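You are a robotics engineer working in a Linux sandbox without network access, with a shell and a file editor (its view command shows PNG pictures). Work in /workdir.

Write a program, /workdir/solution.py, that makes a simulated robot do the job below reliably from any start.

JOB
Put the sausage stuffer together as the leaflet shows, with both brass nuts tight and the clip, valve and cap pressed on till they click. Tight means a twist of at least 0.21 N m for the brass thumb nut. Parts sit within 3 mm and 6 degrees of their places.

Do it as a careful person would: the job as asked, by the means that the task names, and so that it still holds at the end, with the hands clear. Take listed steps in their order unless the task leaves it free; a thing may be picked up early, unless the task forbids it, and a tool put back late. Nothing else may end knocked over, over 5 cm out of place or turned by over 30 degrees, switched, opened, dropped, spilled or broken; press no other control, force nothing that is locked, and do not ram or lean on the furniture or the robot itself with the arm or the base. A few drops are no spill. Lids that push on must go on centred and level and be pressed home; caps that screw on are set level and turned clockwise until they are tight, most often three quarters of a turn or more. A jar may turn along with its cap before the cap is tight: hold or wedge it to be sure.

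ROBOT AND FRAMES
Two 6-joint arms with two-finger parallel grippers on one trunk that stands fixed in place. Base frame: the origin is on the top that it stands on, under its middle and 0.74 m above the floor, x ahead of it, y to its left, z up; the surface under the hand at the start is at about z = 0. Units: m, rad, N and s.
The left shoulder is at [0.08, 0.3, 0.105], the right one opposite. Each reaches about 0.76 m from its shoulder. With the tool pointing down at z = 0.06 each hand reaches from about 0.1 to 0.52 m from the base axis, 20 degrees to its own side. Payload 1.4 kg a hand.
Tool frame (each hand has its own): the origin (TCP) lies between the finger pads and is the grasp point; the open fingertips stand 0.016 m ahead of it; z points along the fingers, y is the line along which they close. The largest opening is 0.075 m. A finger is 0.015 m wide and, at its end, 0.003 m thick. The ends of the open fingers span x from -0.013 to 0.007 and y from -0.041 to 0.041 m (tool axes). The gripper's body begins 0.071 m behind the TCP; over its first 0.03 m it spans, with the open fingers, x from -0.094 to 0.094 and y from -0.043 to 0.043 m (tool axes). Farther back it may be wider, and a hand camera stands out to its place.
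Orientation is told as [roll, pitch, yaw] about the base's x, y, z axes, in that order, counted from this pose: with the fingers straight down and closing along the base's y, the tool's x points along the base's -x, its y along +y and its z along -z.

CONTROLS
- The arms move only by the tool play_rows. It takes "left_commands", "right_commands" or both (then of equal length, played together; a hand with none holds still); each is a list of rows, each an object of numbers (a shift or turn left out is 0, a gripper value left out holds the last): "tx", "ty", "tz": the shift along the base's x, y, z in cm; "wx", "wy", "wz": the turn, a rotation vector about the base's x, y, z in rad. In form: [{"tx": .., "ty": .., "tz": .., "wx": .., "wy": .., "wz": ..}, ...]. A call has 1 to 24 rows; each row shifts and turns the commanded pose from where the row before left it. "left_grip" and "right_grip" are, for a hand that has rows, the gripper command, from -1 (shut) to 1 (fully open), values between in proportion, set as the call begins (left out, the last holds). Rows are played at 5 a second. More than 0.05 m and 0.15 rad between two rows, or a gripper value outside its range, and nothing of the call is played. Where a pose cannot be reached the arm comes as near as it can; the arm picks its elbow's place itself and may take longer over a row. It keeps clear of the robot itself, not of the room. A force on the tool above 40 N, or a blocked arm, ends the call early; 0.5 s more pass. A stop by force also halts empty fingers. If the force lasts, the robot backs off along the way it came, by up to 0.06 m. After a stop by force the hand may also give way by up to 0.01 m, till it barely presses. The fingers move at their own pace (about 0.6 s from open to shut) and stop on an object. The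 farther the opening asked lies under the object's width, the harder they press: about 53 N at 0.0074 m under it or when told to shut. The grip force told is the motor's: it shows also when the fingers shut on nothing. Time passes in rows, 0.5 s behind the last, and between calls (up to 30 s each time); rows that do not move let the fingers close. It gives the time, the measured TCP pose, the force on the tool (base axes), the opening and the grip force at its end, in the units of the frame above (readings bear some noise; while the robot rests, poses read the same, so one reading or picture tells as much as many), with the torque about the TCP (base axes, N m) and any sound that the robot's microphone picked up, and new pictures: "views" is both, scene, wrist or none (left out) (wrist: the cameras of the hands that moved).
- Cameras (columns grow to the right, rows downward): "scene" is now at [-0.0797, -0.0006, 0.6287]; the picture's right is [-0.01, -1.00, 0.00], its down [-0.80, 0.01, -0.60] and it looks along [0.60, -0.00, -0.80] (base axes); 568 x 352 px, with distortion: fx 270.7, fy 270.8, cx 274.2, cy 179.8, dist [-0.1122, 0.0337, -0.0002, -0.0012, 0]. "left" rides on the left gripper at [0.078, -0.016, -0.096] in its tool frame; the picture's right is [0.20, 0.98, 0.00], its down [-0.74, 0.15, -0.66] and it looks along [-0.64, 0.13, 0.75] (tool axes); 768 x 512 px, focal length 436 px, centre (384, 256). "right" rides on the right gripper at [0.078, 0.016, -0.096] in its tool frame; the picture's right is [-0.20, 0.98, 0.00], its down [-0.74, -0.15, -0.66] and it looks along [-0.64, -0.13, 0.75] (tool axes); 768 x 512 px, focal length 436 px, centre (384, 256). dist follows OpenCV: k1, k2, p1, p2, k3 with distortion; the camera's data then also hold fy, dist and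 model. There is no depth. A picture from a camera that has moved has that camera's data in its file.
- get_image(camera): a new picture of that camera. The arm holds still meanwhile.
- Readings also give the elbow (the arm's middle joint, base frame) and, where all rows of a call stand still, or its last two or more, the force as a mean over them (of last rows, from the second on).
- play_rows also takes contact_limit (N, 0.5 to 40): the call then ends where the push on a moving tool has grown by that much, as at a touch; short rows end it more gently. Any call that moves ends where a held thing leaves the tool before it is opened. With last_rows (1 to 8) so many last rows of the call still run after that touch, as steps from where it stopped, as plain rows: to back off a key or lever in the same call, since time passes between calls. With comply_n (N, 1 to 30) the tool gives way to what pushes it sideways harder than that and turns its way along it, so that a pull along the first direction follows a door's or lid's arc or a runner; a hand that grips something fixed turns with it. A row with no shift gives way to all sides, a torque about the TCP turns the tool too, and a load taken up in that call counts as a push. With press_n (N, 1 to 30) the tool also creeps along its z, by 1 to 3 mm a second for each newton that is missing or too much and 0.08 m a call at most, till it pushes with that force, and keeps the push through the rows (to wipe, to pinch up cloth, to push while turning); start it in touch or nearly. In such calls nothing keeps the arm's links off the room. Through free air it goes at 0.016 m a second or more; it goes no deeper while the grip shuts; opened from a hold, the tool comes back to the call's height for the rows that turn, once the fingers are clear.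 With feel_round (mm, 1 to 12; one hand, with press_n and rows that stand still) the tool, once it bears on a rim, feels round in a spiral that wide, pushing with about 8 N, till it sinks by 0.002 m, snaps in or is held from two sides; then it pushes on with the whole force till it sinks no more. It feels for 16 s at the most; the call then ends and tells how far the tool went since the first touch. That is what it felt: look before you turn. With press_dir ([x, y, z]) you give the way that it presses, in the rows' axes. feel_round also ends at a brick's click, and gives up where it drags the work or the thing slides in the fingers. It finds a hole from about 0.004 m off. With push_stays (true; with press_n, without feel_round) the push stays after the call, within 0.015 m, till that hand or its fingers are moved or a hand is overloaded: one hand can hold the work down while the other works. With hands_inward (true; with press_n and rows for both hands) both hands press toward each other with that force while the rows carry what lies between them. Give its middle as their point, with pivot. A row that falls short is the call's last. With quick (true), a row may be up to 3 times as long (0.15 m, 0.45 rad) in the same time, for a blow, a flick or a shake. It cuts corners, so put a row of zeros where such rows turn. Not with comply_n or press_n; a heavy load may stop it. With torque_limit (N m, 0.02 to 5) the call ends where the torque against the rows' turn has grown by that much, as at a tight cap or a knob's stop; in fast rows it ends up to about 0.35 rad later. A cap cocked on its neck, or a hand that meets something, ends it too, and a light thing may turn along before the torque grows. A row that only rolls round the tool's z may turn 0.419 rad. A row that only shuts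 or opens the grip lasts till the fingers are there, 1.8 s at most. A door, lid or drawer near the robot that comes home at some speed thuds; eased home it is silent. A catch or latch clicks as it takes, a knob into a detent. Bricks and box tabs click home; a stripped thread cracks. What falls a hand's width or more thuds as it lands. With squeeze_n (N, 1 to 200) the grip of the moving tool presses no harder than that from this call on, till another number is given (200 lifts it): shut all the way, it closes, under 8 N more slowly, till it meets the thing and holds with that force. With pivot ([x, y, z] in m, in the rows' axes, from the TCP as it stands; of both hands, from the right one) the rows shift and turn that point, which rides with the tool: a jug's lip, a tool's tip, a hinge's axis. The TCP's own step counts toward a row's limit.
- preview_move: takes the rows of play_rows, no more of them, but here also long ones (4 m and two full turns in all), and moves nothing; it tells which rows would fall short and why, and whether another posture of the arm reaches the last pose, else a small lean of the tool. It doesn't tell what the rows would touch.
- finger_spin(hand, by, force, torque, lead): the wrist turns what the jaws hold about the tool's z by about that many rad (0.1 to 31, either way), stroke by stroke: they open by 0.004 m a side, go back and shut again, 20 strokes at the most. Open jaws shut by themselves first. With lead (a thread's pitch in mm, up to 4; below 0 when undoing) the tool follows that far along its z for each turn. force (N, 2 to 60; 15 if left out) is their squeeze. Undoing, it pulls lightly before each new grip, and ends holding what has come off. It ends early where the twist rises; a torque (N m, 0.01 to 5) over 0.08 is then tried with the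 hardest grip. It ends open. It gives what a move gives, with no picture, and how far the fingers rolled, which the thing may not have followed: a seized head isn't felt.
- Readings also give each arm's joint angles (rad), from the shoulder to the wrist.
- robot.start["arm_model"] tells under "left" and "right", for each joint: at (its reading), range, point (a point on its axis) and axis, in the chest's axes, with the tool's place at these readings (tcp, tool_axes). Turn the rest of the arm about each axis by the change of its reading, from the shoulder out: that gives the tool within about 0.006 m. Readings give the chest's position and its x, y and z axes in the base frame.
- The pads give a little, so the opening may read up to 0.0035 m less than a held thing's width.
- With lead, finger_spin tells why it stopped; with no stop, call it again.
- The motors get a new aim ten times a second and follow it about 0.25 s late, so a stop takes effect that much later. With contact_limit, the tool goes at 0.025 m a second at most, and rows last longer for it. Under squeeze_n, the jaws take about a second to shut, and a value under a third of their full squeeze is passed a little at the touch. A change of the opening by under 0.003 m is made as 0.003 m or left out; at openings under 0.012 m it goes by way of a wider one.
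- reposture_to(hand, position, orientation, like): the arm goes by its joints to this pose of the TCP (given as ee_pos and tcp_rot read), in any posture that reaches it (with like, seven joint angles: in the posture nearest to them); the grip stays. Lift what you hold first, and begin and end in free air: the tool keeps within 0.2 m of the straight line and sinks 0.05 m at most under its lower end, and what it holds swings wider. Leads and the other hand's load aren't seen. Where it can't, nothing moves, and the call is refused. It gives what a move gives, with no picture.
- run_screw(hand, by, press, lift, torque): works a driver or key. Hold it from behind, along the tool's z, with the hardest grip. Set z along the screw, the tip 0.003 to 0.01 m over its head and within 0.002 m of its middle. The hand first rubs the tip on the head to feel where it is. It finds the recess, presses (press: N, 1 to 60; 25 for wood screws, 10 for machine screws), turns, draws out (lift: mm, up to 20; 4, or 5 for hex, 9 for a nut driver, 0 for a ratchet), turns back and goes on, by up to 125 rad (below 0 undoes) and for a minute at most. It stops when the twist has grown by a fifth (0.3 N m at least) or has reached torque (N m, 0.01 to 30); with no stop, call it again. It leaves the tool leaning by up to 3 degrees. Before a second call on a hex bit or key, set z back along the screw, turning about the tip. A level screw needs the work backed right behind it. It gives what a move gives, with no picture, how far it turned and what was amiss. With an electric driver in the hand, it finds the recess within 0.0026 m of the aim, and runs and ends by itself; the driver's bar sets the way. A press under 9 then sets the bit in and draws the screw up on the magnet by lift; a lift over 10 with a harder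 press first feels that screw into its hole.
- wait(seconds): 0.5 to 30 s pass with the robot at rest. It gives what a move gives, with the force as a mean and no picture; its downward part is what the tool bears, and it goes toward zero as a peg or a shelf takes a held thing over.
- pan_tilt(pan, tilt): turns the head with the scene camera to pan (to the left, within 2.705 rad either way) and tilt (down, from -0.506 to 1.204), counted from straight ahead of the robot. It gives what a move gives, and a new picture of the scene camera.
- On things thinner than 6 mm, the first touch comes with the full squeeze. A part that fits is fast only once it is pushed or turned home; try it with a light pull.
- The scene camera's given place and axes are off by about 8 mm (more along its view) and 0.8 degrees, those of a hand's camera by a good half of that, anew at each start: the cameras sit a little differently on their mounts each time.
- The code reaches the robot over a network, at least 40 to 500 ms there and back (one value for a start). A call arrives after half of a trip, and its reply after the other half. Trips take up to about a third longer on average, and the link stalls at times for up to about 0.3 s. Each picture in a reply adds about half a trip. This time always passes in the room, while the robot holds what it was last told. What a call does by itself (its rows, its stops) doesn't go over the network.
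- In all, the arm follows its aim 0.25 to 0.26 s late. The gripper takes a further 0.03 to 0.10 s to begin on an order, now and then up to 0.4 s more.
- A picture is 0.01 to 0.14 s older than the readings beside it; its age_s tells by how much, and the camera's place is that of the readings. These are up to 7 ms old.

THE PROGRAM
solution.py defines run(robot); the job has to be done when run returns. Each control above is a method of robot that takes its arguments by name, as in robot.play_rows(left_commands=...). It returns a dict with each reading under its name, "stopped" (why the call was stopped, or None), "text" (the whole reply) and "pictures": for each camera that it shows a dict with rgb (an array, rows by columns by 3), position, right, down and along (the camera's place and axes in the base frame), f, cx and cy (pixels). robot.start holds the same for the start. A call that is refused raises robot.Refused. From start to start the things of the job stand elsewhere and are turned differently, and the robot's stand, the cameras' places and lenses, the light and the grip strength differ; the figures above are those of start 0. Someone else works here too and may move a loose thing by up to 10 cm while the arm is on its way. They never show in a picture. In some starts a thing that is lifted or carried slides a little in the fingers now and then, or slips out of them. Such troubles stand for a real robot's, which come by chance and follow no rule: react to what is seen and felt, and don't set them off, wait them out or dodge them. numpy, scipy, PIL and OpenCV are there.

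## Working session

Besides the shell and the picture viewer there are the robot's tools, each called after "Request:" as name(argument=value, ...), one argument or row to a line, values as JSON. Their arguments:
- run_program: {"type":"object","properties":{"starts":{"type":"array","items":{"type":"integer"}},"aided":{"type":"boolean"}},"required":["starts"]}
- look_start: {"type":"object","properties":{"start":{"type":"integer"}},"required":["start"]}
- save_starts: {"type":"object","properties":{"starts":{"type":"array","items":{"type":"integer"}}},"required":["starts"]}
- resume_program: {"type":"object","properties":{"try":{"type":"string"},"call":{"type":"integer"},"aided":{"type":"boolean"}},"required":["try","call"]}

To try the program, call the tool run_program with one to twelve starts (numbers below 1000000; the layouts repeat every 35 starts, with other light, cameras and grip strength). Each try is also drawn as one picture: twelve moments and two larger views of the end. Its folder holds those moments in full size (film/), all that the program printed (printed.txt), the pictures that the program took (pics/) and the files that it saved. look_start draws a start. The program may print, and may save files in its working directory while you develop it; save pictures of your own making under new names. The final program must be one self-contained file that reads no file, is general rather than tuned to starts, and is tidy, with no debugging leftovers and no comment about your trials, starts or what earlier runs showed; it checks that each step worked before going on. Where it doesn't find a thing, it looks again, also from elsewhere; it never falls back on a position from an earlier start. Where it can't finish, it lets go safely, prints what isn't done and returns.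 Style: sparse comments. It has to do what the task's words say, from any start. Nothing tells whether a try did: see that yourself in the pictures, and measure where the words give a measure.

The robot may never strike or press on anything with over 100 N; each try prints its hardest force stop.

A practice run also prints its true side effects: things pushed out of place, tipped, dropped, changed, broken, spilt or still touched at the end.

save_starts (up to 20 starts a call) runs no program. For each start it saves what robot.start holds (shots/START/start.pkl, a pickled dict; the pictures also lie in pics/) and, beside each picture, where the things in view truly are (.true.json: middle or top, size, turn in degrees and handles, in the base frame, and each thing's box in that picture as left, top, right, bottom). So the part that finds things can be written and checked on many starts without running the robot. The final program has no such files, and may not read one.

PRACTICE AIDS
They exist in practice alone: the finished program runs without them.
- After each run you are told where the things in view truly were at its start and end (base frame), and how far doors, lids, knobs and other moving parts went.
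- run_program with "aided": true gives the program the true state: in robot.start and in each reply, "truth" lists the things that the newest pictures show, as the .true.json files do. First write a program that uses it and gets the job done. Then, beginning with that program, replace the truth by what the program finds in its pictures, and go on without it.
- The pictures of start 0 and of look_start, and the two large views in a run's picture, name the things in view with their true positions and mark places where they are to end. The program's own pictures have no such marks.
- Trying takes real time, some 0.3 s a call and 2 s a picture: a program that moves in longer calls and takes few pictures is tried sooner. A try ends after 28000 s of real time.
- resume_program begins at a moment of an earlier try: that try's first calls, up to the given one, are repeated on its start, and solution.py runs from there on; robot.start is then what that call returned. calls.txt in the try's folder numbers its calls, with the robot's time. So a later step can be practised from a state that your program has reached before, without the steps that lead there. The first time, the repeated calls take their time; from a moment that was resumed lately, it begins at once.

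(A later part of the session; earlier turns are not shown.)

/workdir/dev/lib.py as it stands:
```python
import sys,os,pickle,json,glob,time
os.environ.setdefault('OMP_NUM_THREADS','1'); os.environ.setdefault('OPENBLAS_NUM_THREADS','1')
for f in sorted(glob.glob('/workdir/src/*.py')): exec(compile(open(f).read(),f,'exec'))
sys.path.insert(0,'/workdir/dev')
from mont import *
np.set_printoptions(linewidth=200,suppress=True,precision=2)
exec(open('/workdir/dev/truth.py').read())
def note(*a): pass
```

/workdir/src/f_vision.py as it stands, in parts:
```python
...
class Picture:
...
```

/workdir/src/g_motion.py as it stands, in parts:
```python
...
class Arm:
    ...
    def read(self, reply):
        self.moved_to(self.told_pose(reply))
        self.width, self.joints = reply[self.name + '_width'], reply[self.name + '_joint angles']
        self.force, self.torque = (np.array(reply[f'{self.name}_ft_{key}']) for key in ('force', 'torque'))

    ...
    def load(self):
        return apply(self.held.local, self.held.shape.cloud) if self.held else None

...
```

```bash
cd /workdir; awk -F'[# ]' '$2<350' runs/035_start16/log.txt | grep -v "reply: *$" | cut -c1-170 | head -150
```

```text
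#0 0s       cand frame sup 0.49 col 0.79 len 1850 sur 4.5 shown 1.00 apart 0.60 [417.43 243.12  92.15]
#0 0s FOUND frame [411.78 240.85  84.92] sup 0.49 col 0.79 len 1850 sur 4.5 0
#0 0s       cand leaflet sup 0.57 col 0.76 len 980 sur 3.4 shown 0.97 apart 0.50 [622.93 248.09 135.76]
#0 0s       cand leaflet sup 0.78 col 0.79 len 1006 sur 4.6 shown 0.98 apart 0.55 [616.7  238.97 138.71]
#0 0s FOUND leaflet [623.69 240.73 133.98] sup 0.78 col 0.79 len 1006 sur 4.6 0
#0 0s       cand board sup 0.54 col 0.81 len 739 sur 2.5 shown 0.99 apart 0.98 [447.11 -14.9   17.02]
#0 0s       cand board sup 0.39 col 0.07 len 867 sur 1.8 shown 0.81 apart 0.67 [ 333.31 -320.93   13.36]
#0 0s       cand board sup 0.24 col 0.06 len 837 sur 5.8 shown 0.94 apart 0.58 [ 314.95 -315.92    8.81]
#0 0s       cand board sup 0.41 col 0.10 len 843 sur 1.4 shown 0.84 apart 0.63 [ 375.35 -345.61   13.03]
#0 0s rivals board switched [-14] 1
#0 0s FOUND board [445.37 -14.82  17.  ] sup 0.54 col 0.81 len 739 sur 2.5 1
#0 0s       cand barrel sup 0.28 col 0.30 len 478 sur 0.7 shown 0.91 apart 0.99 [551.87  62.68  47.26]
#0 0s       cand barrel sup 0.45 col 0.57 len 427 sur 0.5 shown 1.00 apart 0.97 [336.58 417.47  46.25]
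#0 0s FOUND barrel [335.83 417.41  47.49] sup 0.45 col 0.57 len 427 sur 0.5 6
#0 0s       cand yoke sup 0.71 col 0.50 len 674 sur 0.2 shown 1.00 apart 0.96 [171.18  77.73  21.48]
#0 0s FOUND yoke [170.51  77.75  22.49] sup 0.71 col 0.50 len 674 sur 0.2 0
#26 52s rivals barrel switched [-9, -12, -29] 2
#26 52s       cand piston sup 0.26 col 0.47 len 606 sur 0.1 shown 1.00 apart 0.98 [220.1  289.91  17.89]
#26 52s       cand piston sup 0.17 col 0.78 len 213 sur 0.4 shown 0.28 apart 0.92 [610.03  71.43  17.71]
#26 52s       cand piston sup 0.26 col 0.46 len 490 sur 0.8 shown 0.83 apart 0.95 [523.96 164.85  22.62]
#26 52s       cand crank sup 0.19 col 0.05 len 648 sur 0.0 shown 0.99 apart 0.98 [389.81 141.11  11.  ]
#26 52s       cand pan sup 0.51 col 0.71 len 487 sur 1.5 shown 1.00 apart 0.99 [220.59 286.91   5.9 ]
#26 52s       cand pan sup 0.30 col 0.81 len 195 sur 0.1 shown 0.28 apart 0.87 [586.32  57.7    6.74]
#26 52s       cand pan sup 0.29 col 0.41 len 322 sur 1.0 shown 0.61 apart 0.95 [493.63 182.39  10.78]
#26 52s       cand horn sup 0.37 col 0.93 len 152 sur 0.2 shown 0.28 apart 0.96 [586.44  43.43  12.11]
#26 52s       cand horn sup 0.31 col 0.45 len 414 sur 0.3 shown 1.00 apart 0.62 [230.9  281.32  43.1 ]
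#26 52s       cand horn sup 0.45 col 0.46 len 268 sur 0.3 shown 0.75 apart 1.00 [515.53 169.21  11.21]
#26 52s       cand clip sup 0.67 col 0.17 len 193 sur 1.1 shown 0.95 apart 0.97 [334.55 161.75  12.37]
#26 52s       cand rod sup 0.48 col 0.68 len 128 sur 0.2 shown 0.51 apart 1.00 [490.87 149.36   6.  ]
#26 52s       cand rod sup 0.96 col 1.00 len 38 sur 0.1 shown 0.15 apart 0.64 [619.06  65.02   6.17]
#26 52s       cand rod sup 0.43 col 0.50 len 247 sur 0.9 shown 0.82 apart 0.78 [258.15 292.8    5.61]
#26 52s       cand rod sup 0.69 col 0.53 len 298 sur 0.5 shown 0.81 apart 1.00 [441.82  97.7   74.61]
#26 52s FOUND rod [441.42  97.3   75.03] sup 0.69 col 0.53 len 298 sur 0.5 0
#26 52s       cand nut sup 0.52 col 0.31 len 116 sur 0.8 shown 0.38 apart 1.00 [437.43  91.76   9.76]
#26 52s       cand nut sup 0.75 col 0.89 len 95 sur 0.0 shown 0.28 apart 0.95 [296.51 117.43   9.  ]
#26 52s       cand nut sup 0.52 col 0.31 len 116 sur 0.8 shown 0.38 apart 1.00 [437.43  91.76   9.76]
#26 52s       cand nut sup 0.75 col 0.89 len 95 sur 0.0 shown 0.28 apart 0.95 [296.51 117.43   9.  ]
#35 93s search [0.3  0.08 0.  ] left
#36 93s       cand nut sup 0.53 col 0.52 len 99 sur 0.2 shown 0.45 apart 1.00 [433.94 106.98   8.84]
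#36 93s       cand nut sup 0.41 col 0.42 len 120 sur 1.0 shown 0.61 apart 0.96 [438.55  49.35   8.98]
#36 93s       cand nut sup 0.26 col 0.48 len 497 sur 0.0 shown 0.88 apart 0.21 [247.29 257.85  13.57]
#36 93s       cand nut sup 0.53 col 0.52 len 99 sur 0.2 shown 0.45 apart 1.00 [433.94 106.98   8.84]
#36 93s       cand nut sup 0.41 col 0.42 len 120 sur 1.0 shown 0.61 apart 0.96 [438.55  49.35   8.98]
#36 93s       cand nut sup 0.26 col 0.48 len 497 sur 0.0 shown 0.88 apart 0.21 [247.29 257.85  13.57]
#36 93s       cand valve sup 0.34 col 0.00 len 67 sur 0.0 shown 0.92 apart 0.71 [439.81  47.24  22.  ]
#40 112s search [0.23 0.28 0.  ] left
#41 112s       MISSED barrel sup 0.56 col 0.04 len 563 sur 3.4  
#49 126s search [ 0.21 -0.06  0.  ] right
#50 126s       cand crank sup 0.68 col 0.72 len 742 sur 0.5 shown 0.91 apart 0.83 [178.66 -52.48  10.17]
#50 126s       cand crank sup 0.27 col 0.15 len 620 sur 0.1 shown 0.99 apart 0.98 [271.08  82.8   10.76]
#50 126s       cand crank sup 0.37 col 0.00 len 354 sur 0.8 shown 0.71 apart 0.99 [430.4  164.09  11.24]
#50 126s FOUND crank [178.59 -52.91  10.99] sup 0.68 col 0.72 len 742 sur 0.5 0
#50 126s       cand clip sup 0.32 col 0.36 len 198 sur 0.4 shown 1.00 apart 0.80 [287.95  76.51   8.8 ]
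#50 126s       cand cap sup 0.88 col 0.58 len 115 sur 0.1 shown 1.00 apart 0.99 [282.3   59.55  10.24]
#50 126s FOUND cap [282.18  59.31  10.54] sup 0.88 col 0.58 len 115 sur 0.1 2
#50 126s       cand nut sup 0.68 col 0.87 len 254 sur 0.3 shown 1.00 apart 0.99 [292.65 115.88   9.55]
#50 126s       cand nut sup 0.40 col 0.16 len 135 sur 1.8 shown 0.61 apart 1.00 [437.68  42.93   8.16]
#50 126s FOUND nut [292.92 116.49   9.01] sup 0.68 col 0.87 len 254 sur 0.3 0
#50 126s       cand nut sup 0.34 col 0.14 len 179 sur 0.4 shown 0.77 apart 1.00 [437.98  46.97   9.77]
#50 126s       cand valve sup 0.66 col 0.80 len 115 sur 0.1 shown 1.00 apart 0.99 [340.11  44.46   6.8 ]
#50 126s       cand valve sup 0.33 col 0.00 len 75 sur 0.1 shown 0.97 apart 1.00 [437.16  44.06  21.96]
#50 126s FOUND valve [340.15  44.38   6.99] sup 0.66 col 0.80 len 115 sur 0.1 1
#58 147s search [0.47 0.57 0.  ] left
#59 147s       cand piston sup 0.19 col 0.71 len 518 sur 0.2 shown 0.74 apart 0.46 [213.73 699.04  18.16]
#59 147s       cand pan sup 0.24 col 0.74 len 554 sur 0.5 shown 0.93 apart 0.37 [203.46 686.73   7.07]
#59 147s       cand horn sup 0.32 col 0.94 len 204 sur 0.5 shown 0.69 apart 0.52 [671.96 677.83  11.62]
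#59 147s       cand horn sup 0.29 col 0.93 len 450 sur 0.3 shown 0.91 apart 0.37 [234.38 678.49  12.76]
#63 157s search [0.19 0.45 0.  ] left
#64 157s       cand horn sup 0.40 col 0.40 len 205 sur 0.1 shown 0.61 apart 0.47 [ 48.71 677.47  12.26]
#69 169s search [0.08 0.22 0.  ] left
#74 177s search [ 0.54 -0.07  0.  ] left
#79 185s search [0.21 0.31 0.  ] left
#84 192s inspect barrel left
#85 192s       saw barrel sup 0.63 col 0.08 len 1319 sur 11.2  [-0.2 -0.1 -0.1 | -0.0 0.0 0.3]
#85 192s       cand nut sup 0.63 col 0.21 len 126 sur 1.0 shown 0.47 apart 0.66 [358.33 458.2   13.66]
#89 204s search [0.45 0.07 0.  ] left
#90 204s       cand nut sup 0.38 col 0.43 len 176 sur 1.1 shown 0.59 apart 1.00 [436.26  46.99   8.26]
#90 204s       cand nut sup 0.29 col 0.66 len 372 sur 1.0 shown 1.00 apart 0.97 [430.05 112.14  27.42]
#94 215s inspect valve left
#95 215s       saw valve sup 0.44 col 0.68 len 121 sur 0.3  [-0.0 0.1 0.0 | -0.0 -0.4 -0.0]
#95 215s       cand nut sup 0.23 col 0.41 len 322 sur 0.6 shown 0.83 apart 1.00 [437.41  52.68  12.41]
#95 215s       cand nut sup 0.23 col 0.33 len 356 sur 1.4 shown 1.00 apart 0.70 [403.93  61.82  24.09]
#99 224s inspect yoke left
#100 224s       saw yoke sup 0.82 col 0.44 len 1786 sur 3.7  [0.1 -0.1 0.1 | 0.1 0.0 -0.0]
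#100 224s       cand nut sup 0.30 col 0.39 len 377 sur 1.1 shown 0.87 apart 0.68 [164.67  95.12  13.59]
#100 224s       cand nut sup 0.19 col 0.30 len 134 sur 1.5 shown 0.80 apart 0.70 [451.3  -26.48  12.63]
#100 224s       cand nut sup 0.55 col 0.54 len 151 sur 1.0 shown 0.41 apart 1.00 [429.92 104.12   8.83]
#105 239s search [0.26 0.43 0.  ] left
#106 239s       cand pan sup 0.28 col 0.17 len 614 sur 0.2 shown 0.83 apart 0.19 [456.92 579.3    6.79]
#106 239s       cand nut sup 0.29 col 0.16 len 164 sur 0.6 shown 0.70 apart 0.86 [333.15 362.78  13.6 ]
#110 246s search [0.15 0.52 0.  ] left
#115 252s search [0.46 0.6  0.  ] left
#116 252s       cand nut sup 0.29 col 0.39 len 168 sur 0.9 shown 0.61 apart 0.74 [318.31 459.72  13.53]
#124 266s search [ 0.46 -0.26  0.  ] right
#125 266s       cand piston sup 0.15 col 0.70 len 651 sur 4.1 shown 0.57 apart 0.12 [ 277.02 -304.86   15.28]
#125 266s       cand pan sup 0.46 col 0.72 len 729 sur 0.1 shown 0.54 apart 0.15 [ 279.75 -304.17    7.35]
#125 266s       cand pan sup 0.25 col 0.46 len 715 sur 12.4 shown 1.02 apart 0.43 [ 466.2  -304.2    12.72]
#125 266s       cand horn sup 0.36 col 0.76 len 647 sur 0.2 shown 1.00 apart 0.14 [ 320.86 -309.61   12.53]
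#125 266s       cand horn sup 0.36 col 0.77 len 453 sur 1.7 shown 1.02 apart 0.32 [ 446.35 -308.59   13.23]
#125 266s       cand horn sup 0.33 col 0.77 len 473 sur 2.3 shown 0.87 apart 0.28 [ 363.42 -297.24    9.54]
#125 266s       cand horn sup 0.32 col 0.76 len 484 sur 3.6 shown 0.94 apart 0.35 [ 403.81 -307.51   15.26]
#125 266s       cand clip sup 0.43 col 0.53 len 177 sur 0.3 shown 0.35 apart 0.12 [ 276.83 -261.97    8.95]
#125 266s       cand clip sup 0.39 col 0.28 len 340 sur 1.4 shown 0.47 apart 0.29 [ 276.82 -340.13    5.88]
#125 266s       cand clip sup 0.58 col 0.31 len 245 sur 0.6 shown 1.00 apart 0.30 [ 468.53 -290.38    8.09]
#125 266s       cand clip sup 0.36 col 0.23 len 336 sur 0.0 shown 1.00 apart 0.27 [ 320.86 -341.71    8.64]
#125 266s       cand nut sup 0.29 col 0.13 len 277 sur 0.1 shown 1.00 apart 0.89 [ 448.62 -414.04   13.93]
#129 280s search [ 0.27 -0.28  0.  ] right
#130 280s       cand piston sup 0.19 col 0.60 len 787 sur 0.4 shown 1.00 apart 0.36 [ 283.73 -285.26   19.01]
#130 280s       cand piston sup 0.25 col 0.42 len 711 sur 0.4 shown 0.99 apart 0.37 [ 432.74 -294.83   18.33]
#130 280s       cand piston sup 0.25 col 0.43 len 699 sur 0.3 shown 0.99 apart 0.37 [ 432.3  -294.63   18.63]
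#130 280s       cand pan sup 0.33 col 0.31 len 491 sur 0.5 shown 0.34 apart 0.99 [  73.25 -232.63    6.81]
#130 280s       cand pan sup 0.32 col 0.62 len 716 sur 5.8 shown 1.00 apart 0.15 [ 292.27 -294.78    2.97]
#130 280s       cand pan sup 0.39 col 0.51 len 637 sur 4.8 shown 1.01 apart 0.22 [ 440.26 -281.74   11.3 ]
#130 280s       cand pan sup 0.39 col 0.40 len 557 sur 3.7 shown 0.99 apart 0.37 [ 468.39 -302.18    3.15]
#130 280s       cand horn sup 0.37 col 0.62 len 332 sur 0.5 shown 0.79 apart 0.48 [ 456.77 -305.34   13.48]
#130 280s       cand horn sup 0.30 col 0.78 len 490 sur 1.8 shown 1.00 apart 0.23 [ 290.97 -293.93   14.23]
#130 280s       cand horn sup 0.31 col 0.75 len 499 sur 0.3 shown 1.00 apart 0.62 [ 256.88 -291.73   12.41]
#130 280s       cand horn sup 0.49 col 0.80 len 272 sur 0.1 shown 0.61 apart 0.56 [ 421.45 -295.23   11.26]
#130 280s       cand clip sup 0.34 col 0.56 len 387 sur 0.6 shown 0.91 apart 0.83 [  82.88 -250.38    7.71]
#130 280s       cand clip sup 0.42 col 0.16 len 221 sur 0.4 shown 1.00 apart 0.27 [ 474.32 -317.27    7.24]
#130 280s       cand clip sup 0.38 col 0.10 len 390 sur 0.2 shown 1.00 apart 0.54 [ 256.46 -278.66    8.99]
#130 280s       cand clip sup 0.42 col 0.18 len 216 sur 0.8 shown 1.00 apart 0.49 [ 468.04 -259.51    6.98]
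#130 280s       cand nut sup 0.29 col 0.20 len 225 sur 0.5 shown 1.00 apart 0.77 [ 311.42 -415.15   13.61]
#139 312s search [0.24 0.24 0.  ] left
#140 312s       cand nut sup 0.34 col 0.27 len 290 sur 0.0 shown 0.60 apart 0.79 [136.33  83.37   9.04]
#140 312s       cand nut sup 0.39 col 0.20 len 323 sur 0.6 shown 0.71 apart 0.39 [138.89 -27.5   13.65]
#140 312s       cand nut sup 0.38 col 0.10 len 238 sur 0.2 shown 0.71 apart 0.51 [207.65 -62.51  13.59]
#145 326s search [0.37 0.42 0.  ] left
#146 326s       cand piston sup 0.26 col 0.59 len 211 sur 0.0 shown 0.44 apart 0.80 [336.72 702.69  18.11]
#146 326s       cand pan sup 0.36 col 0.64 len 189 sur 0.4 shown 0.51 apart 0.74 [328.3  687.67   6.85]
#146 326s       cand horn sup 0.49 col 0.98 len 114 sur 1.5 shown 0.36 apart 0.79 [324.84 680.    12.11]
#146 326s       cand nut sup 0.40 col 0.56 len 95 sur 0.1 shown 0.46 apart 0.64 [370.98 428.89  13.62]
#151 343s search [0.08 0.19 0.  ] left
#152 343s       cand nut sup 0.40 col 0.32 len 136 sur 0.1 shown 0.60 apart 0.84 [137.11  90.3    9.  ]
#163 368s search [ 0.09 -0.22  0.  ] right
#164 368s       cand piston sup 0.28 col 0.46 len 579 sur 0.3 shown 1.00 apart 0.60 [ 275.58 -284.42   18.52]
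#164 368s       cand piston sup 0.31 col 0.35 len 454 sur 0.3 shown 0.95 apart 0.49 [ 359.52 -293.32   17.92]
#164 368s       cand pan sup 0.25 col 0.45 len 1004 sur 2.1 shown 1.00 apart 0.98 [  49.69 -222.43    4.44]
#164 368s       cand pan sup 0.42 col 0.40 len 437 sur 0.8 shown 1.00 apart 0.25 [ 294.31 -297.3     6.22]
#164 368s       cand pan sup 0.55 col 0.60 len 364 sur 0.5 shown 0.96 apart 0.52 [ 362.1  -297.03    6.67]
#164 368s       cand horn sup 0.25 col 0.57 len 509 sur 0.4 shown 0.91 apart 0.65 [  43.47 -205.6    11.87]
#164 368s       cand horn sup 0.40 col 0.73 len 397 sur 0.8 shown 1.00 apart 0.79 [ 248.53 -290.17   13.03]
#164 368s       cand horn sup 0.39 col 0.48 len 308 sur 0.2 shown 1.00 apart 0.58 [ 376.3  -288.53   11.79]
#164 368s       cand horn sup 0.34 col 0.57 len 359 sur 0.3 shown 1.00 apart 0.52 [ 289.22 -298.45   11.22]
#164 368s       cand clip sup 0.31 col 0.61 len 129 sur 0.6 shown 0.30 apart 0.99 [292.51  70.8    8.79]
#164 368s       cand clip sup 0.28 col 0.69 len 306 sur 0.1 shown 1.00 apart 0.91 [  41.17 -257.72    9.23]
#164 368s       cand clip sup 0.35 col 0.33 len 194 sur 0.2 shown 0.69 apart 0.93 [181.77 -40.59   8.77]
#164 368s       cand clip sup 0.41 col 0.37 len 138 sur 0.1 shown 0.42 apart 0.92 [177.62 -37.34   7.3 ]
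#174 399s search [0.17 0.06 0.  ] left
#179 407s search [0.41 0.13 0.  ] left
```

View /workdir/runs/035_start16/film.png

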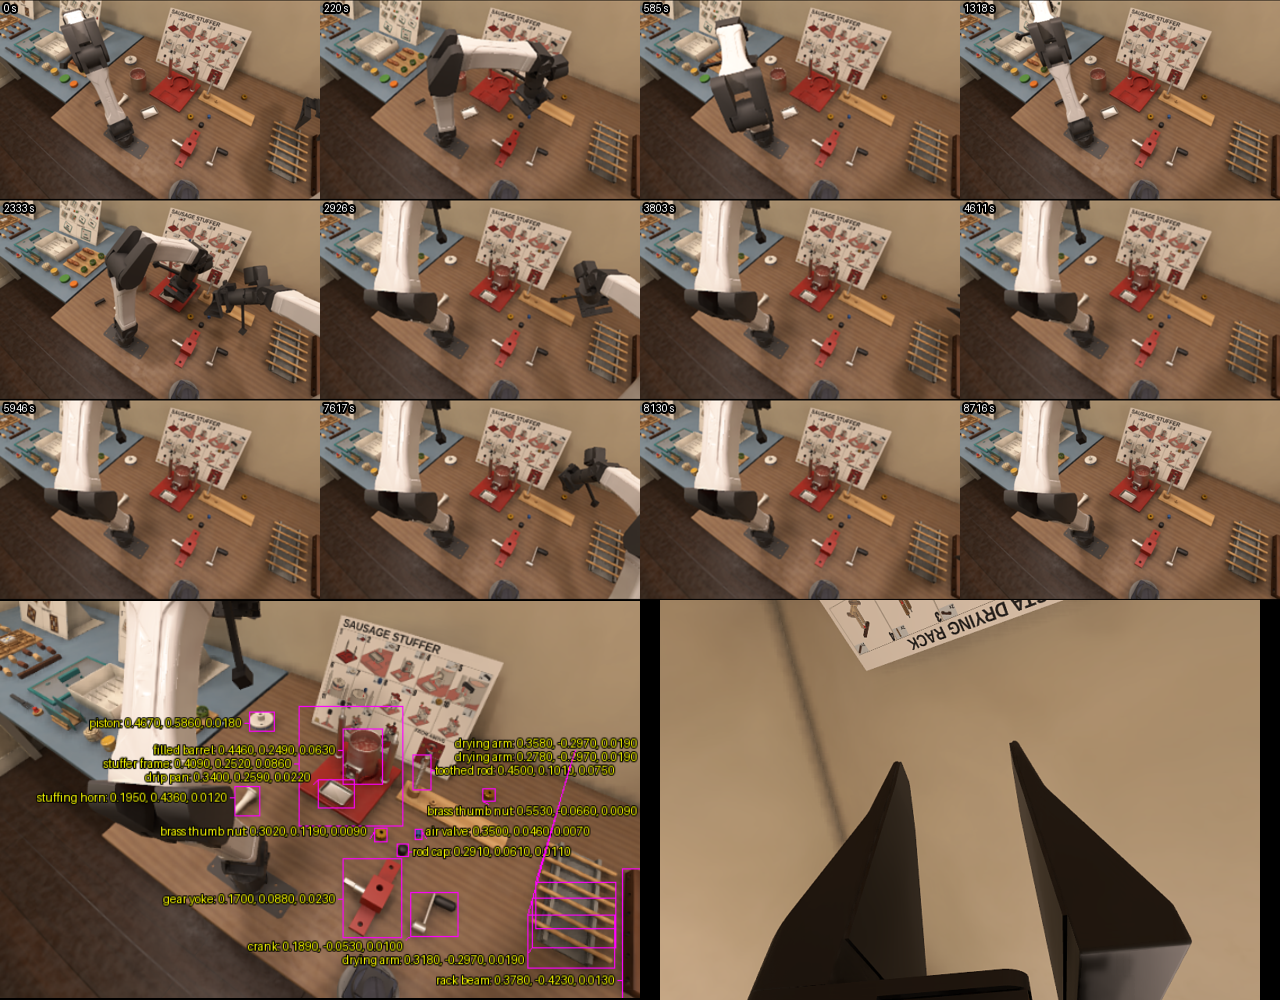

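```bash
cd /workdir; sed -n 1,130p src/f_vision.py; cat dev/mont.py; cat dev/colours.py
```

```text
# ---------------------------------------------------------------- pictures

# Each material's mean and deviation in (red - green, green - blue, brightness), as logarithms relative to the table
PALETTE = {RED: ((0.7, -0.11, -0.15), (0.12, 0.05, 0.3)), STEEL: ((-0.14, -0.14, 0.2), (0.05, 0.05, 0.4)),
           MEAT: ((0.24, -0.12, 0), (0.11, 0.04, 0.33)), WHITE: ((-0.18, -0.165, 0.58), (0.035, 0.04, 0.3)),
           BLUE: ((-0.42, -0.55, -0.12), (0.18, 0.15, 0.3)), BRASS: ((0.11, 0.75, -0.3), (0.09, 0.22, 0.42)),
           BLACK: ((-0.11, -0.13, -0.75), (0.07, 0.08, 0.28)), WOOD: ((0.02, 0.13, 0.38), (0.04, 0.06, 0.22)),
           PAPER: ((-0.17, -0.15, 0.4), (0.04, 0.045, 0.3)), TABLE: ((0.01, 0.01, -0.1), (0.04, 0.045, 0.27))}
TABLE_TONE = np.log([113, 87, 64])
BINS, PAD = 8, 70


def tint(tones):
    red, green, blue = np.moveaxis(tones, -1, 0)
    return np.stack([red - green, green - blue, (red + green + blue) / 3], -1)


class Picture:
    def __init__(self, data, table_tone=None):
        self.rgb = np.ascontiguousarray(data['rgb'], np.uint8)
        u, _, vt = np.linalg.svd(np.array([data['right'], data['down'], data['along']]).T)
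        self.told = pose(data['position'], u @ vt)
        self.size = np.array(self.rgb.shape[1::-1])
        self.f, self.c = data['f'], np.array([data['cx'], data['cy']]) - 0.5
        self.valid, self.coarseness = np.ones(self.rgb.shape[:2], np.uint8), 1
        if data.get('dist') is not None:
            K = np.array([[self.f, 0, self.c[0]], [0, data.get('fy', self.f), self.c[1]], [0, 0, 1]])
            self.f, self.size, self.coarseness = self.f * 2, np.array([1300, 800]), 2
            self.c = (self.size - 1) / 2
            ideal = np.array([[self.f, 0, self.c[0]], [0, self.f, self.c[1]], [0, 0, 1]])
            maps = cv2.initUndistortRectifyMap(K, np.asarray(data['dist'], float), None, ideal,
                                               tuple(self.size), cv2.CV_32FC1)
            self.rgb = cv2.remap(self.rgb, *maps, cv2.INTER_CUBIC, borderMode=cv2.BORDER_REPLICATE)
            self.valid = cv2.remap(self.valid, *maps, cv2.INTER_NEAREST)
        self.valid[:4] = self.valid[-4:] = self.valid[:, :4] = self.valid[:, -4:] = 0
        self.smooth = cv2.GaussianBlur(self.rgb.astype(np.float32), (0, 0), 0.7)
        self.tones = np.log(self.smooth + 10)
        self.table_tone = self.find_table_tone() if table_tone is None else table_tone

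    def find_table_tone(self):
        ground = np.stack(np.meshgrid(np.linspace(0.05, 0.58, 120), np.linspace(-0.45, 0.45, 200), 0), -1)
        pixels = self.project(apply(inv(self.told), ground.reshape(-1, 3)))
        tones, tone = self.at(self.tones, pixels[self.contains(pixels)]), TABLE_TONE
        for width in (0.15, 0.1, 0.07, 0.05, 0.05, 0.05):
            weight = np.exp(-((tint(tones - tone) / (width, width, 6 * width)) ** 2).sum(1) / 2) + 1e-9
            tone = weight @ tones / weight.sum() if len(tones) else tone
        return tone

    def project(self, points):
        return points[..., :2] / np.maximum(points[..., 2:], 1e-3) * self.f + self.c

    def rays(self, pixels):
        pixels = np.asarray(pixels, float)
        return np.concatenate([(pixels - self.c) / self.f, np.ones_like(pixels[..., :1])], -1)

    def at(self, image, pixels):
        index = np.clip(np.round(pixels), 0, self.size - 1).astype(int)
        return image[index[..., 1], index[..., 0]]

    def contains(self, pixels):
        return self.at(self.valid, pixels) > 0

    def pixel_motion(self, T, points):
        """Pixels that points of a body move by, for each component of the body's twist."""
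        p = apply(T, points)
        z = np.maximum(p[:, 2], 0.02)[:, None, None]
        g = self.f / z * (T[:2, :3] - p[:, :2, None] / z * T[2, :3])
        return np.concatenate([g, np.cross(points[:, None], g)], -1)

    def discs(self, centres, radii):
        mask, ahead = np.zeros(self.size[::-1] // 2, np.uint8), centres[:, 2] > radii
        for centre, radius in zip(centres[ahead], radii[ahead]):
            size = self.f * radius * norm(centre) / centre[2] ** 2
            cv2.circle(mask, np.round(self.project(centre) / 2).astype(int).tolist(), int(size / 2) + 1, 1, -1)
        return mask > 0

    def silhouette(self, mesh, T, colours=None):
        mask = np.zeros(self.size[::-1] // 2, np.uint8)
        corners = apply(T, mesh.quads if colours is None else mesh.quads[np.isin(mesh.colours, colours)])
        corners = corners[(corners[..., 2] > 0.01).all(1)]
        for quad in np.round(self.project(corners) / 2 - 0.25).astype(np.int32):
            cv2.fillConvexPoly(mask, quad, 1)
        return cv2.dilate(mask, np.ones((3, 3))) > 0

    def half_size_index(self, points):
        x, y = np.moveaxis(np.clip(self.project(points) // 2, 0, self.size // 2 - 1).astype(int), -1, 0)
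        return y, x

    def material_at(self, material, points):
        return self.materials[(material, *self.half_size_index(points))]

    def blank(self, mask):
        """Stops the colours under a half-size mask from speaking for anything."""
        self.cues[BINS:, PAD:-PAD, PAD:-PAD][:, mask] = 0.1

    def materials(self):
        """For each material, how well each pixel's colour speaks for it; at half size."""
        colour = tint(cv2.resize(self.tones, tuple(self.size // 2), interpolation=cv2.INTER_AREA) - self.table_tone)
        odds = np.array([(1 + (((colour - mean) / width) ** 2).sum(-1) / 6) ** -4.5 / np.prod(width)
                         for mean, width in (PALETTE[k] for k in range(HOLE))], np.float32)
        odds[TABLE] *= 4
        pale = odds[[STEEL, WHITE, PAPER]].max(0)
        rivals = odds.sum(0) - odds[[STEEL, WHITE, PAPER]].sum(0) + pale + 1
        odds[STEEL] = pale
        odds[[WHITE, PAPER]] *= 2
        return np.minimum(odds / rivals, 1)

    def cues(self):
        """Half-size, padded maps of steps in tone by their direction, then those of the materials."""
        gx, gy = (cv2.Sobel(self.tones, -1, *order) / 8 for order in ((1, 0), (0, 1)))
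        xx, xy, yy = ((a * b).sum(2) for a, b in ((gx, gx), (gx, gy), (gy, gy)))
        maps = []
        for angle in np.arange(BINS) * 2 * np.pi / BINS:
            g = np.maximum(1.5 * ((xx - yy) * np.float32(np.cos(angle)) + 2 * xy * np.float32(np.sin(angle)))
                           - 0.5 * (xx + yy), 0)
            g = cv2.dilate(g / (g + 0.002), np.ones((3, 3)))
            maps.append(cv2.GaussianBlur(cv2.resize(g, tuple(self.size // 2), interpolation=cv2.INTER_AREA), (0, 0), 0.8))
        return np.pad(np.r_[maps, self.materials], ((0, 0), (PAD, PAD), (PAD, PAD)), constant_values=0.3)


def hidden(points, blockers, slack=1.5 * MM):
    """Which points in a camera's frame lie behind one of the (mesh, pose) blockers."""
    behind = np.zeros(len(points), bool)
    for mesh, T in blockers:
        behind |= mesh.first_hit(T, points / points[:, 2:]) < points[:, 2] - slack
    return behind
import cv2,numpy as np
def mont(ims,cols,path='/tmp/m.png',labels=None):
    h=max(i.shape[0] for i in ims); w=max(i.shape[1] for i in ims); rows=-(-len(ims)//cols)
    M=np.zeros((rows*h,cols*w,3),np.uint8)
    for k,i in enumerate(ims):
        i=np.ascontiguousarray(i).copy()
        if labels: cv2.putText(i,str(labels[k]),(3,14),0,.45,(255,255,0),1,cv2.LINE_AA)
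        M[k//cols*h:k//cols*h+i.shape[0],k%cols*w:k%cols*w+i.shape[1]]=i
    cv2.imwrite(path,M[...,::-1])
def crop(im,c,w,h,s,rot=True,gain=1):
    M=np.array([[1/s,0,c[0]-w/2/s],[0,1/s,c[1]-h/2/s]])
    o=cv2.warpAffine(im,M,(w,h),flags=cv2.INTER_CUBIC|cv2.WARP_INVERSE_MAP)
    if gain!=1: o=(255*(o/255.)**(1/gain)).astype(np.uint8)
    return o[::-1,::-1] if rot else o
exec(open('dev/lib.py').read())
import tab,base0,collections
D=collections.defaultdict(list); TT=[]; Q=collections.defaultdict(list); ims=[]; lab=[]; GOOD={}
for st in tab.T:
    s=pickle.load(open(f'shots/{st}/start.pkl','rb'))
    items=[truth_poses(t) for t in tab.T[st] if t['name'] in TN]
    for cam in('left','right','scene'):
        pic=Picture(s['pictures'][cam]); TT.append(pic.table_tone)
        F=Filter(); C=Node(F,pic.told,spread(8,.8) if cam=='scene' else spread(7,2.5))
        hand=[] if cam=='scene' else [(hand_mesh(72),inv(pose(base0.CAMP[cam],base0.camR(cam))))]
        seen=[]
        for n,Ws in sorted(items,key=lambda i:-shapes()[i[0]].mesh.radius):
            sh=shapes()[n]; best=None
            for W in Ws:
                g=C.guess().inverse()@W; cov=F.covariance(g)+spread(1,(.5,.5,1) if len(Ws)==1 else 5)
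                r=sight(pic,sh,g.T,cov,hand+[(shapes()[m].mesh,inv(C.T)@V[0]) for m,V in items if V is not Ws])
                if r and(best is None or r.merit>best[0].merit): best=(r,g,W)
            if best is None or best[0].length<40: continue
            r,g,W=best; Q[n,cam=='scene'].append((r.support,r.colour))
            if r.support>(.3 if cam=='scene' else .4):
                B=Node(F,W,spread(1,(.5,.5,1) if len(Ws)==1 else 5)); F.absorb(C.guess().inverse()@B.guess(),r.information,r.pull); seen.append((sh.mesh,r.T))
                if cam!='scene' or n not in ('rod',):
                  p,c,a=showing_patches(pic,sh,r.T,hand+[(shapes()[m].mesh,inv(C.T)@V[0]) for m,V in items if V is not Ws])
                  if len(p):
                    k=even_draw(a,60); t=tint(pic.at(pic.tones,pic.project(apply(r.T,p[k])))-pic.table_tone)
                    for cc,tt in zip(c[k],t): D[cc,n,cam=='scene'].append(tt)
        if st in(1,14,24) and seen: ims.append(show(pic,seen,(560,370),rot180=cam!='scene')); lab.append((st,cam))
pickle.dump(dict(D),open('/tmp/col.pkl','wb'))
TT=np.array(TT); print(np.exp(np.median(TT,0)),tint(TT).std(0),tint(TT).min(0),tint(TT).max(0))
for k in sorted(D):
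    v=np.array(D[k]); print(k,len(v),np.median(v,0),np.percentile(v,84,0)/2-np.percentile(v,16,0)/2)
for k in sorted(Q): print(k,len(Q[k]),np.percentile(Q[k],(10,50),0).T.ravel())
mont(ims,3,labels=lab)
```

```bash
cd /workdir; cat > /tmp/t2.py <<'EOF'
exec(open('/workdir/dev/runs.py').read())
ims=[]
for k in sorted(map(int,os.listdir('shots'))):
    s=pickle.load(open('shots/%d/start.pkl'%k,'rb')); t=[Picture(s['pictures'][c]).table_tone for c in ('scene','left','right')]
    print(k,*[np.array(x) for x in t])
s=pickle.load(open('shots/16/start.pkl','rb'))
im=np.hstack([cv2.resize(s['pictures'][c]['rgb'],(520,346)) for c in ('left','scene','right')]); cv2.imwrite('/tmp/m.png',im[...,::-1])
EOF
python3 /tmp/t2.py
```

```text
0 [4.84 4.55 4.22] [4.77 4.5  4.17] [4.68 4.43 4.13]
1 [4.78 4.55 4.27] [4.81 4.51 4.2 ] [4.88 4.59 4.28]
2 [4.85 4.59 4.29] [4.8  4.56 4.28] [5.   4.64 4.27]
3 [4.82 4.51 4.21] [4.82 4.51 4.21] [4.81 4.52 4.26]
4 [4.74 4.42 4.12] [4.67 4.4  4.11] [4.68 4.33 4.  ]
5 [4.69 4.4  4.11] [4.61 4.33 4.  ] [4.53 4.24 3.92]
6 [4.84 4.53 4.23] [4.86 4.56 4.25] [4.98 4.64 4.32]
7 [4.72 4.44 4.16] [4.57 4.29 3.97] [4.78 4.48 4.18]
8 [4.84 4.58 4.29] [4.82 4.52 4.2 ] [4.95 4.65 4.31]
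9 [4.7  4.42 4.11] [4.59 4.3  3.95] [4.67 4.43 4.14]
10 [4.73 4.47 4.16] [4.62 4.33 3.99] [4.66 4.38 4.05]
11 [4.79 4.49 4.2 ] [4.69 4.46 4.18] [4.73 4.46 4.17]
12 [4.79 4.52 4.23] [4.65 4.37 4.06] [4.64 4.37 4.04]
13 [4.86 4.61 4.32] [4.7  4.42 4.09] [4.92 4.65 4.33]
14 [4.96 4.66 4.38] [4.81 4.5  4.2 ] [4.85 4.56 4.24]
15 [4.65 4.34 4.03] [4.69 4.39 4.09] [4.51 4.16 3.79]
16 [4.86 4.59 4.31] [4.   3.86 3.71] [4.81 4.56 4.28]
17 [4.8  4.5  4.18] [4.88 4.62 4.32] [4.82 4.55 4.25]
18 [4.79 4.55 4.31] [4.68 4.43 4.15] [4.81 4.56 4.31]
19 [4.6  4.38 4.14] [4.67 4.38 4.08] [4.74 4.52 4.25]
20 [4.72 4.41 4.11] [4.65 4.34 4.02] [4.58 4.29 3.98]
21 [4.4  4.05 3.75] [4.66 4.36 4.08] [4.71 4.47 4.22]
22 [4.75 4.41 4.12] [4.77 4.48 4.18] [4.72 4.41 4.11]
23 [4.76 4.48 4.19] [4.59 4.33 4.01] [4.73 4.49 4.22]
24 [4.7  4.45 4.15] [4.64 4.32 3.99] [4.67 4.39 4.09]
25 [4.63 4.37 4.12] [4.62 4.36 4.1 ] [4.62 4.39 4.14]
26 [4.89 4.59 4.3 ] [4.76 4.47 4.16] [4.9  4.58 4.26]
27 [4.78 4.49 4.16] [5.13 4.85 4.55] [4.73 4.43 4.11]
29 [4.73 4.43 4.15] [4.58 4.31 4.03] [4.52 4.34 4.09]
30 [4.76 4.48 4.18] [4.72 4.41 4.08] [4.66 4.34 3.99]
31 [4.93 4.67 4.36] [4.69 4.4  4.04] [4.75 4.48 4.16]
32 [4.55 4.3  4.05] [4.53 4.24 3.94] [4.65 4.33 4.01]
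33 [4.75 4.47 4.16] [4.65 4.39 4.06] [4.63 4.39 4.08]
34 [4.81 4.58 4.33] [4.76 4.51 4.23] [4.84 4.56 4.25]
```

View /tmp/m.png

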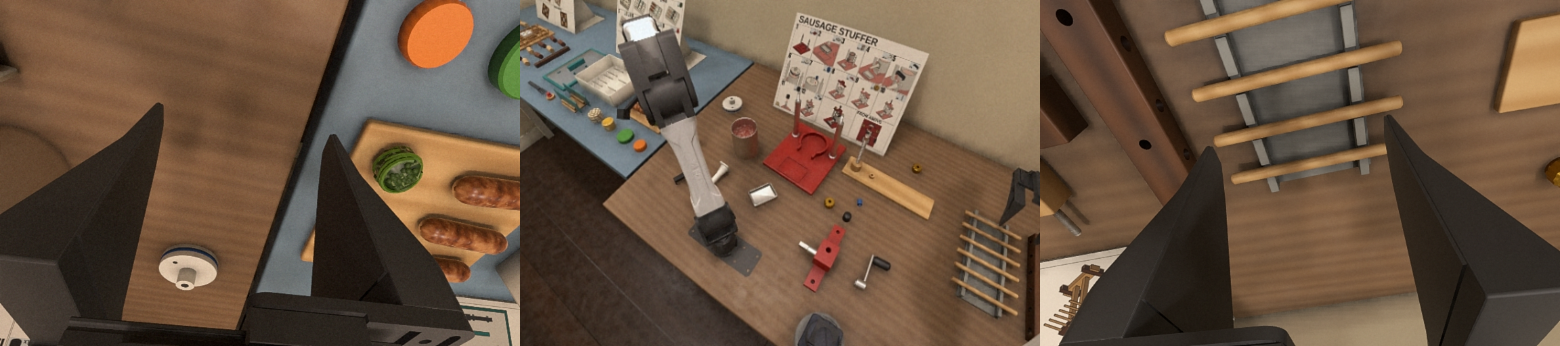

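```bash
cd /workdir; grep -v "cand\|      saw" runs/035_start16/log.txt | awk -F'[# ]' '($2>2870&&$2<2890)||($2>3925&&$2<3940)||($2>4108&&$2<4125)' | cut -c1-220; python3 - <<'EOF'
import pickle,numpy as np
L=pickle.load(open('runs/035_start16/log.pkl','rb'))
for c,name,kw,r in L:
    if r.get('stopped') and 'N' in r['stopped'] and c>2000: print(c,list(kw)[:1],r['right_ee_pos'],r['right_tcp_rot'],r['right_ft_force'],r['right_elbow'])
EOF
echo; grep -v "cand\|      saw" runs/035_start22/log.txt | awk -F'[# ]' '$2>120' | cut -c1-200 | head -50
```

```text
#2877 6124s search [ 0.79 -0.26  0.  ] right
#2880 6131s    reply: stopped in row 4 (right hand): the force on the tool passed its limit at 48 N (the readings are from after the stop); the commanded pose is now the measured one
#2881 6132s no view the right arm was stopped on its way: stopped in row 4 (right hand): the force on the tool passed its limit at 48 N (the readings are from after the stop); the commanded pose is now the measured one
#2883 6133s    reply: stopped in row 4 (right hand): the force on the tool passed its limit at 43 N (the readings are from after the stop); the commanded pose is now the measured one
#2884 6134s no view the right arm was stopped on its way: stopped in row 4 (right hand): the force on the tool passed its limit at 43 N (the readings are from after the stop); the commanded pose is now the measured one
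#2886 6135s    reply: stopped in row 4 (right hand): the force on the tool passed its limit at 75 N (the readings are from after the stop); the commanded pose is now the measured one
#2887 6137s    reply: stopped (right hand): the force on the tool passed its limit at 62 N (the readings are from after the stop); the commanded pose is now the measured one
#2887 6137s no view the right arm was stopped on its way: stopped in row 4 (right hand): the force on the tool passed its limit at 75 N (the readings are from after the stop); the commanded pose is now the measured one
#3931 8183s search [ 0.47 -0.47  0.  ] right
#3936 8196s    reply: stopped in row 4 (right hand): the force on the tool passed its limit at 41 N (the readings are from after the stop); the commanded pose is now the measured one
#3937 8197s no view the right arm was stopped on its way: stopped in row 4 (right hand): the force on the tool passed its limit at 41 N (the readings are from after the stop); the commanded pose is now the measured one
#3939 8199s search [0.76 0.06 0.  ] right
#4113 8542s search [ 0.53 -0.61  0.  ] right
#4116 8546s    reply: stopped in row 14 (right hand): the force on the tool passed its limit at 45 N (the readings are from after the stop); the commanded pose is now the measured one
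#4117 8547s no view the right arm was stopped on its way: stopped in row 14 (right hand): the force on the tool passed its limit at 45 N (the readings are from after the stop); the commanded pose is now the measured one
#4119 8549s    reply: stopped in row 7 (right hand): the force on the tool passed its limit at 42 N (the readings are from after the stop); the commanded pose is now the measured one
#4120 8550s no view the right arm was stopped on its way: stopped in row 7 (right hand): the force on the tool passed its limit at 42 N (the readings are from after the stop); the commanded pose is now the measured one
#4122 8552s    reply: stopped in row 6 (right hand): the force on the tool passed its limit at 49 N (the readings are from after the stop); the commanded pose is now the measured one
#4123 8553s no view the right arm was stopped on its way: stopped in row 6 (right hand): the force on the tool passed its limit at 49 N (the readings are from after the stop); the commanded pose is now the measured one
2880 ['right_commands'] [0.6418, -0.513, 0.194] [-1.122, -0.281, 1.639] [-3.0, -2.8, 6.6] [0.204, -0.3669, 0.3289]
2883 ['right_commands'] [0.6452, -0.5131, 0.1948] [-1.035, -0.262, 1.522] [-4.3, -2.5, 9.9] [0.213, -0.364, 0.3249]
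2886 ['right_commands'] [0.6487, -0.4975, 0.2087] [-1.093, -0.22, 1.548] [-18.4, 4.7, 11.8] [0.2061, -0.3549, 0.331]
2887 ['hand'] [0.6533, -0.4998, 0.2209] [-1.13, -0.199, 1.562] [1.6, -2.5, 5.6] [0.206, -0.356, 0.3308]
3936 ['right_commands'] [0.7155, -0.2167, 0.1438] [-1.044, -0.384, 1.999] [9.0, 0.2, 0.5] [0.2671, -0.2871, 0.2912]
4116 ['right_commands'] [0.6182, -0.5213, 0.16] [0.831, -0.187, -1.997] [-5.1, -0.6, 7.8] [0.2159, -0.3681, 0.3232]
4119 ['right_commands'] [0.6281, -0.4828, 0.175] [0.895, -0.452, -2.244] [-2.6, 3.1, 10.7] [0.2331, -0.3358, 0.318]
4122 ['right_commands'] [0.6326, -0.4748, 0.174] [0.864, -0.318, -2.302] [-4.4, 1.4, 10.0] [0.2401, -0.3371, 0.312]

#122 307s inspect pan left
#131 327s inspect nut right
#140 345s search [0.12 0.51 0.  ] left
#141 345s FOUND piston [127.72 492.6   18.07] sup 0.83 col 0.90 len 861 sur 3.8 15
#146 359s inspect piston left
#147 359s found frame [400.84 254.98  86.1 ] 12.32 0.94 0 True
#147 359s found leaflet [607.52 246.49 132.46] 7.23 3.16 0 True
#147 359s found board [423.03 -27.55  16.87] 15.18 0.94 0 True
#147 359s found barrel [556.38 558.33  47.31] 10.32 0.40 0 True
#147 359s found yoke [158.09 112.73  22.87] 13.92 0.41 0 True
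#147 359s found piston [126.81 491.76  18.24] 10.22 0.86 0 True
#147 359s found crank [163.98 -61.17  11.06] 15.10 0.22 0 True
#147 359s found pan [444.01 527.7    6.45] 10.27 0.59 0 True
#147 359s found horn [316.94 400.82  11.23] 11.15 0.50 0 True
#147 359s found clip [228.05 298.5    8.75] 12.97 0.06 0 True
#147 359s found rod [423.99  78.01  75.21] 14.15 0.47 0 True
#147 359s found cap [547.13 -13.57  10.62] 16.27 0.02 0 True
#147 359s found nut [323.77  -0.03   8.72] 14.38 0.13 0 True
#147 359s found nut [ 286.01 -125.77    8.9 ] 16.08 0.03 0 True
#147 359s found valve [450.5  126.86   6.52] 14.67 1.41 0 True
#147 359s ===== drip pan
#148 359s move pan left False 
#154 371s pick pan [-0.2 -0.3 -0.0 | 0.0 -0.0 -0.3] opening 70.00
#156 374s       MISSED barrel sup 0.58 col 0.00 len 362 sur 7.7  
#156 374s       MISSED horn sup 0.58 col 0.16 len 216 sur 2.9  
#156 374s pick pan [0.3 -0.3 0.1 | 0.1 -0.0 -0.4] opening 70.00
#158 378s at grasp [ 0.08 -0.27  0.65]
#159 380s width 49.00 50
#161 382s       MISSED horn sup 0.41 col 0.11 len 284 sur 0.2  
#175 408s look drip pan [-1.0 0.9 33.1 | -0.2 -1.0 -0.1]
#179 414s look drip pan [0.9 0.2 10.0 | -0.2 -0.4 -0.0]
#182 420s look drip pan [1.0 0.7 5.7 | 0.0 -0.0 -0.0]
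#183 427s    reply: stopped in row 7 (left hand): the force on the tool changed by as much as was asked
#186 428s look drip pan [0.4 0.9 1.5 | -0.3 -0.5 0.2]
#186 428s probe True in by 1.74
#189 434s       MISSED barrel sup 0.34 col 0.16 len 147 sur 0.1  
#189 434s look drip pan [0.5 0.2 1.0 | -0.2 -0.3 0.3]
#189 434s slid False
#193 442s look drip pan [0.6 -0.1 0.4 | -0.3 -0.6 0.6]
#193 442s ===== barrel
#194 442s TROUBLE there is no way to take the barrel
#205 470s inspect barrel left
#206 470s TROUBLE there is no way to take the barrel
#212 483s inspect barrel left
#213 483s TROUBLE there is no way to take the barrel
#219 496s inspect barrel left
#220 496s TROUBLE there is no way to take the barrel
#226 509s inspect barrel left
#231 517s inspect barrel left
#232 517s TROUBLE there is no way to take the barrel
```

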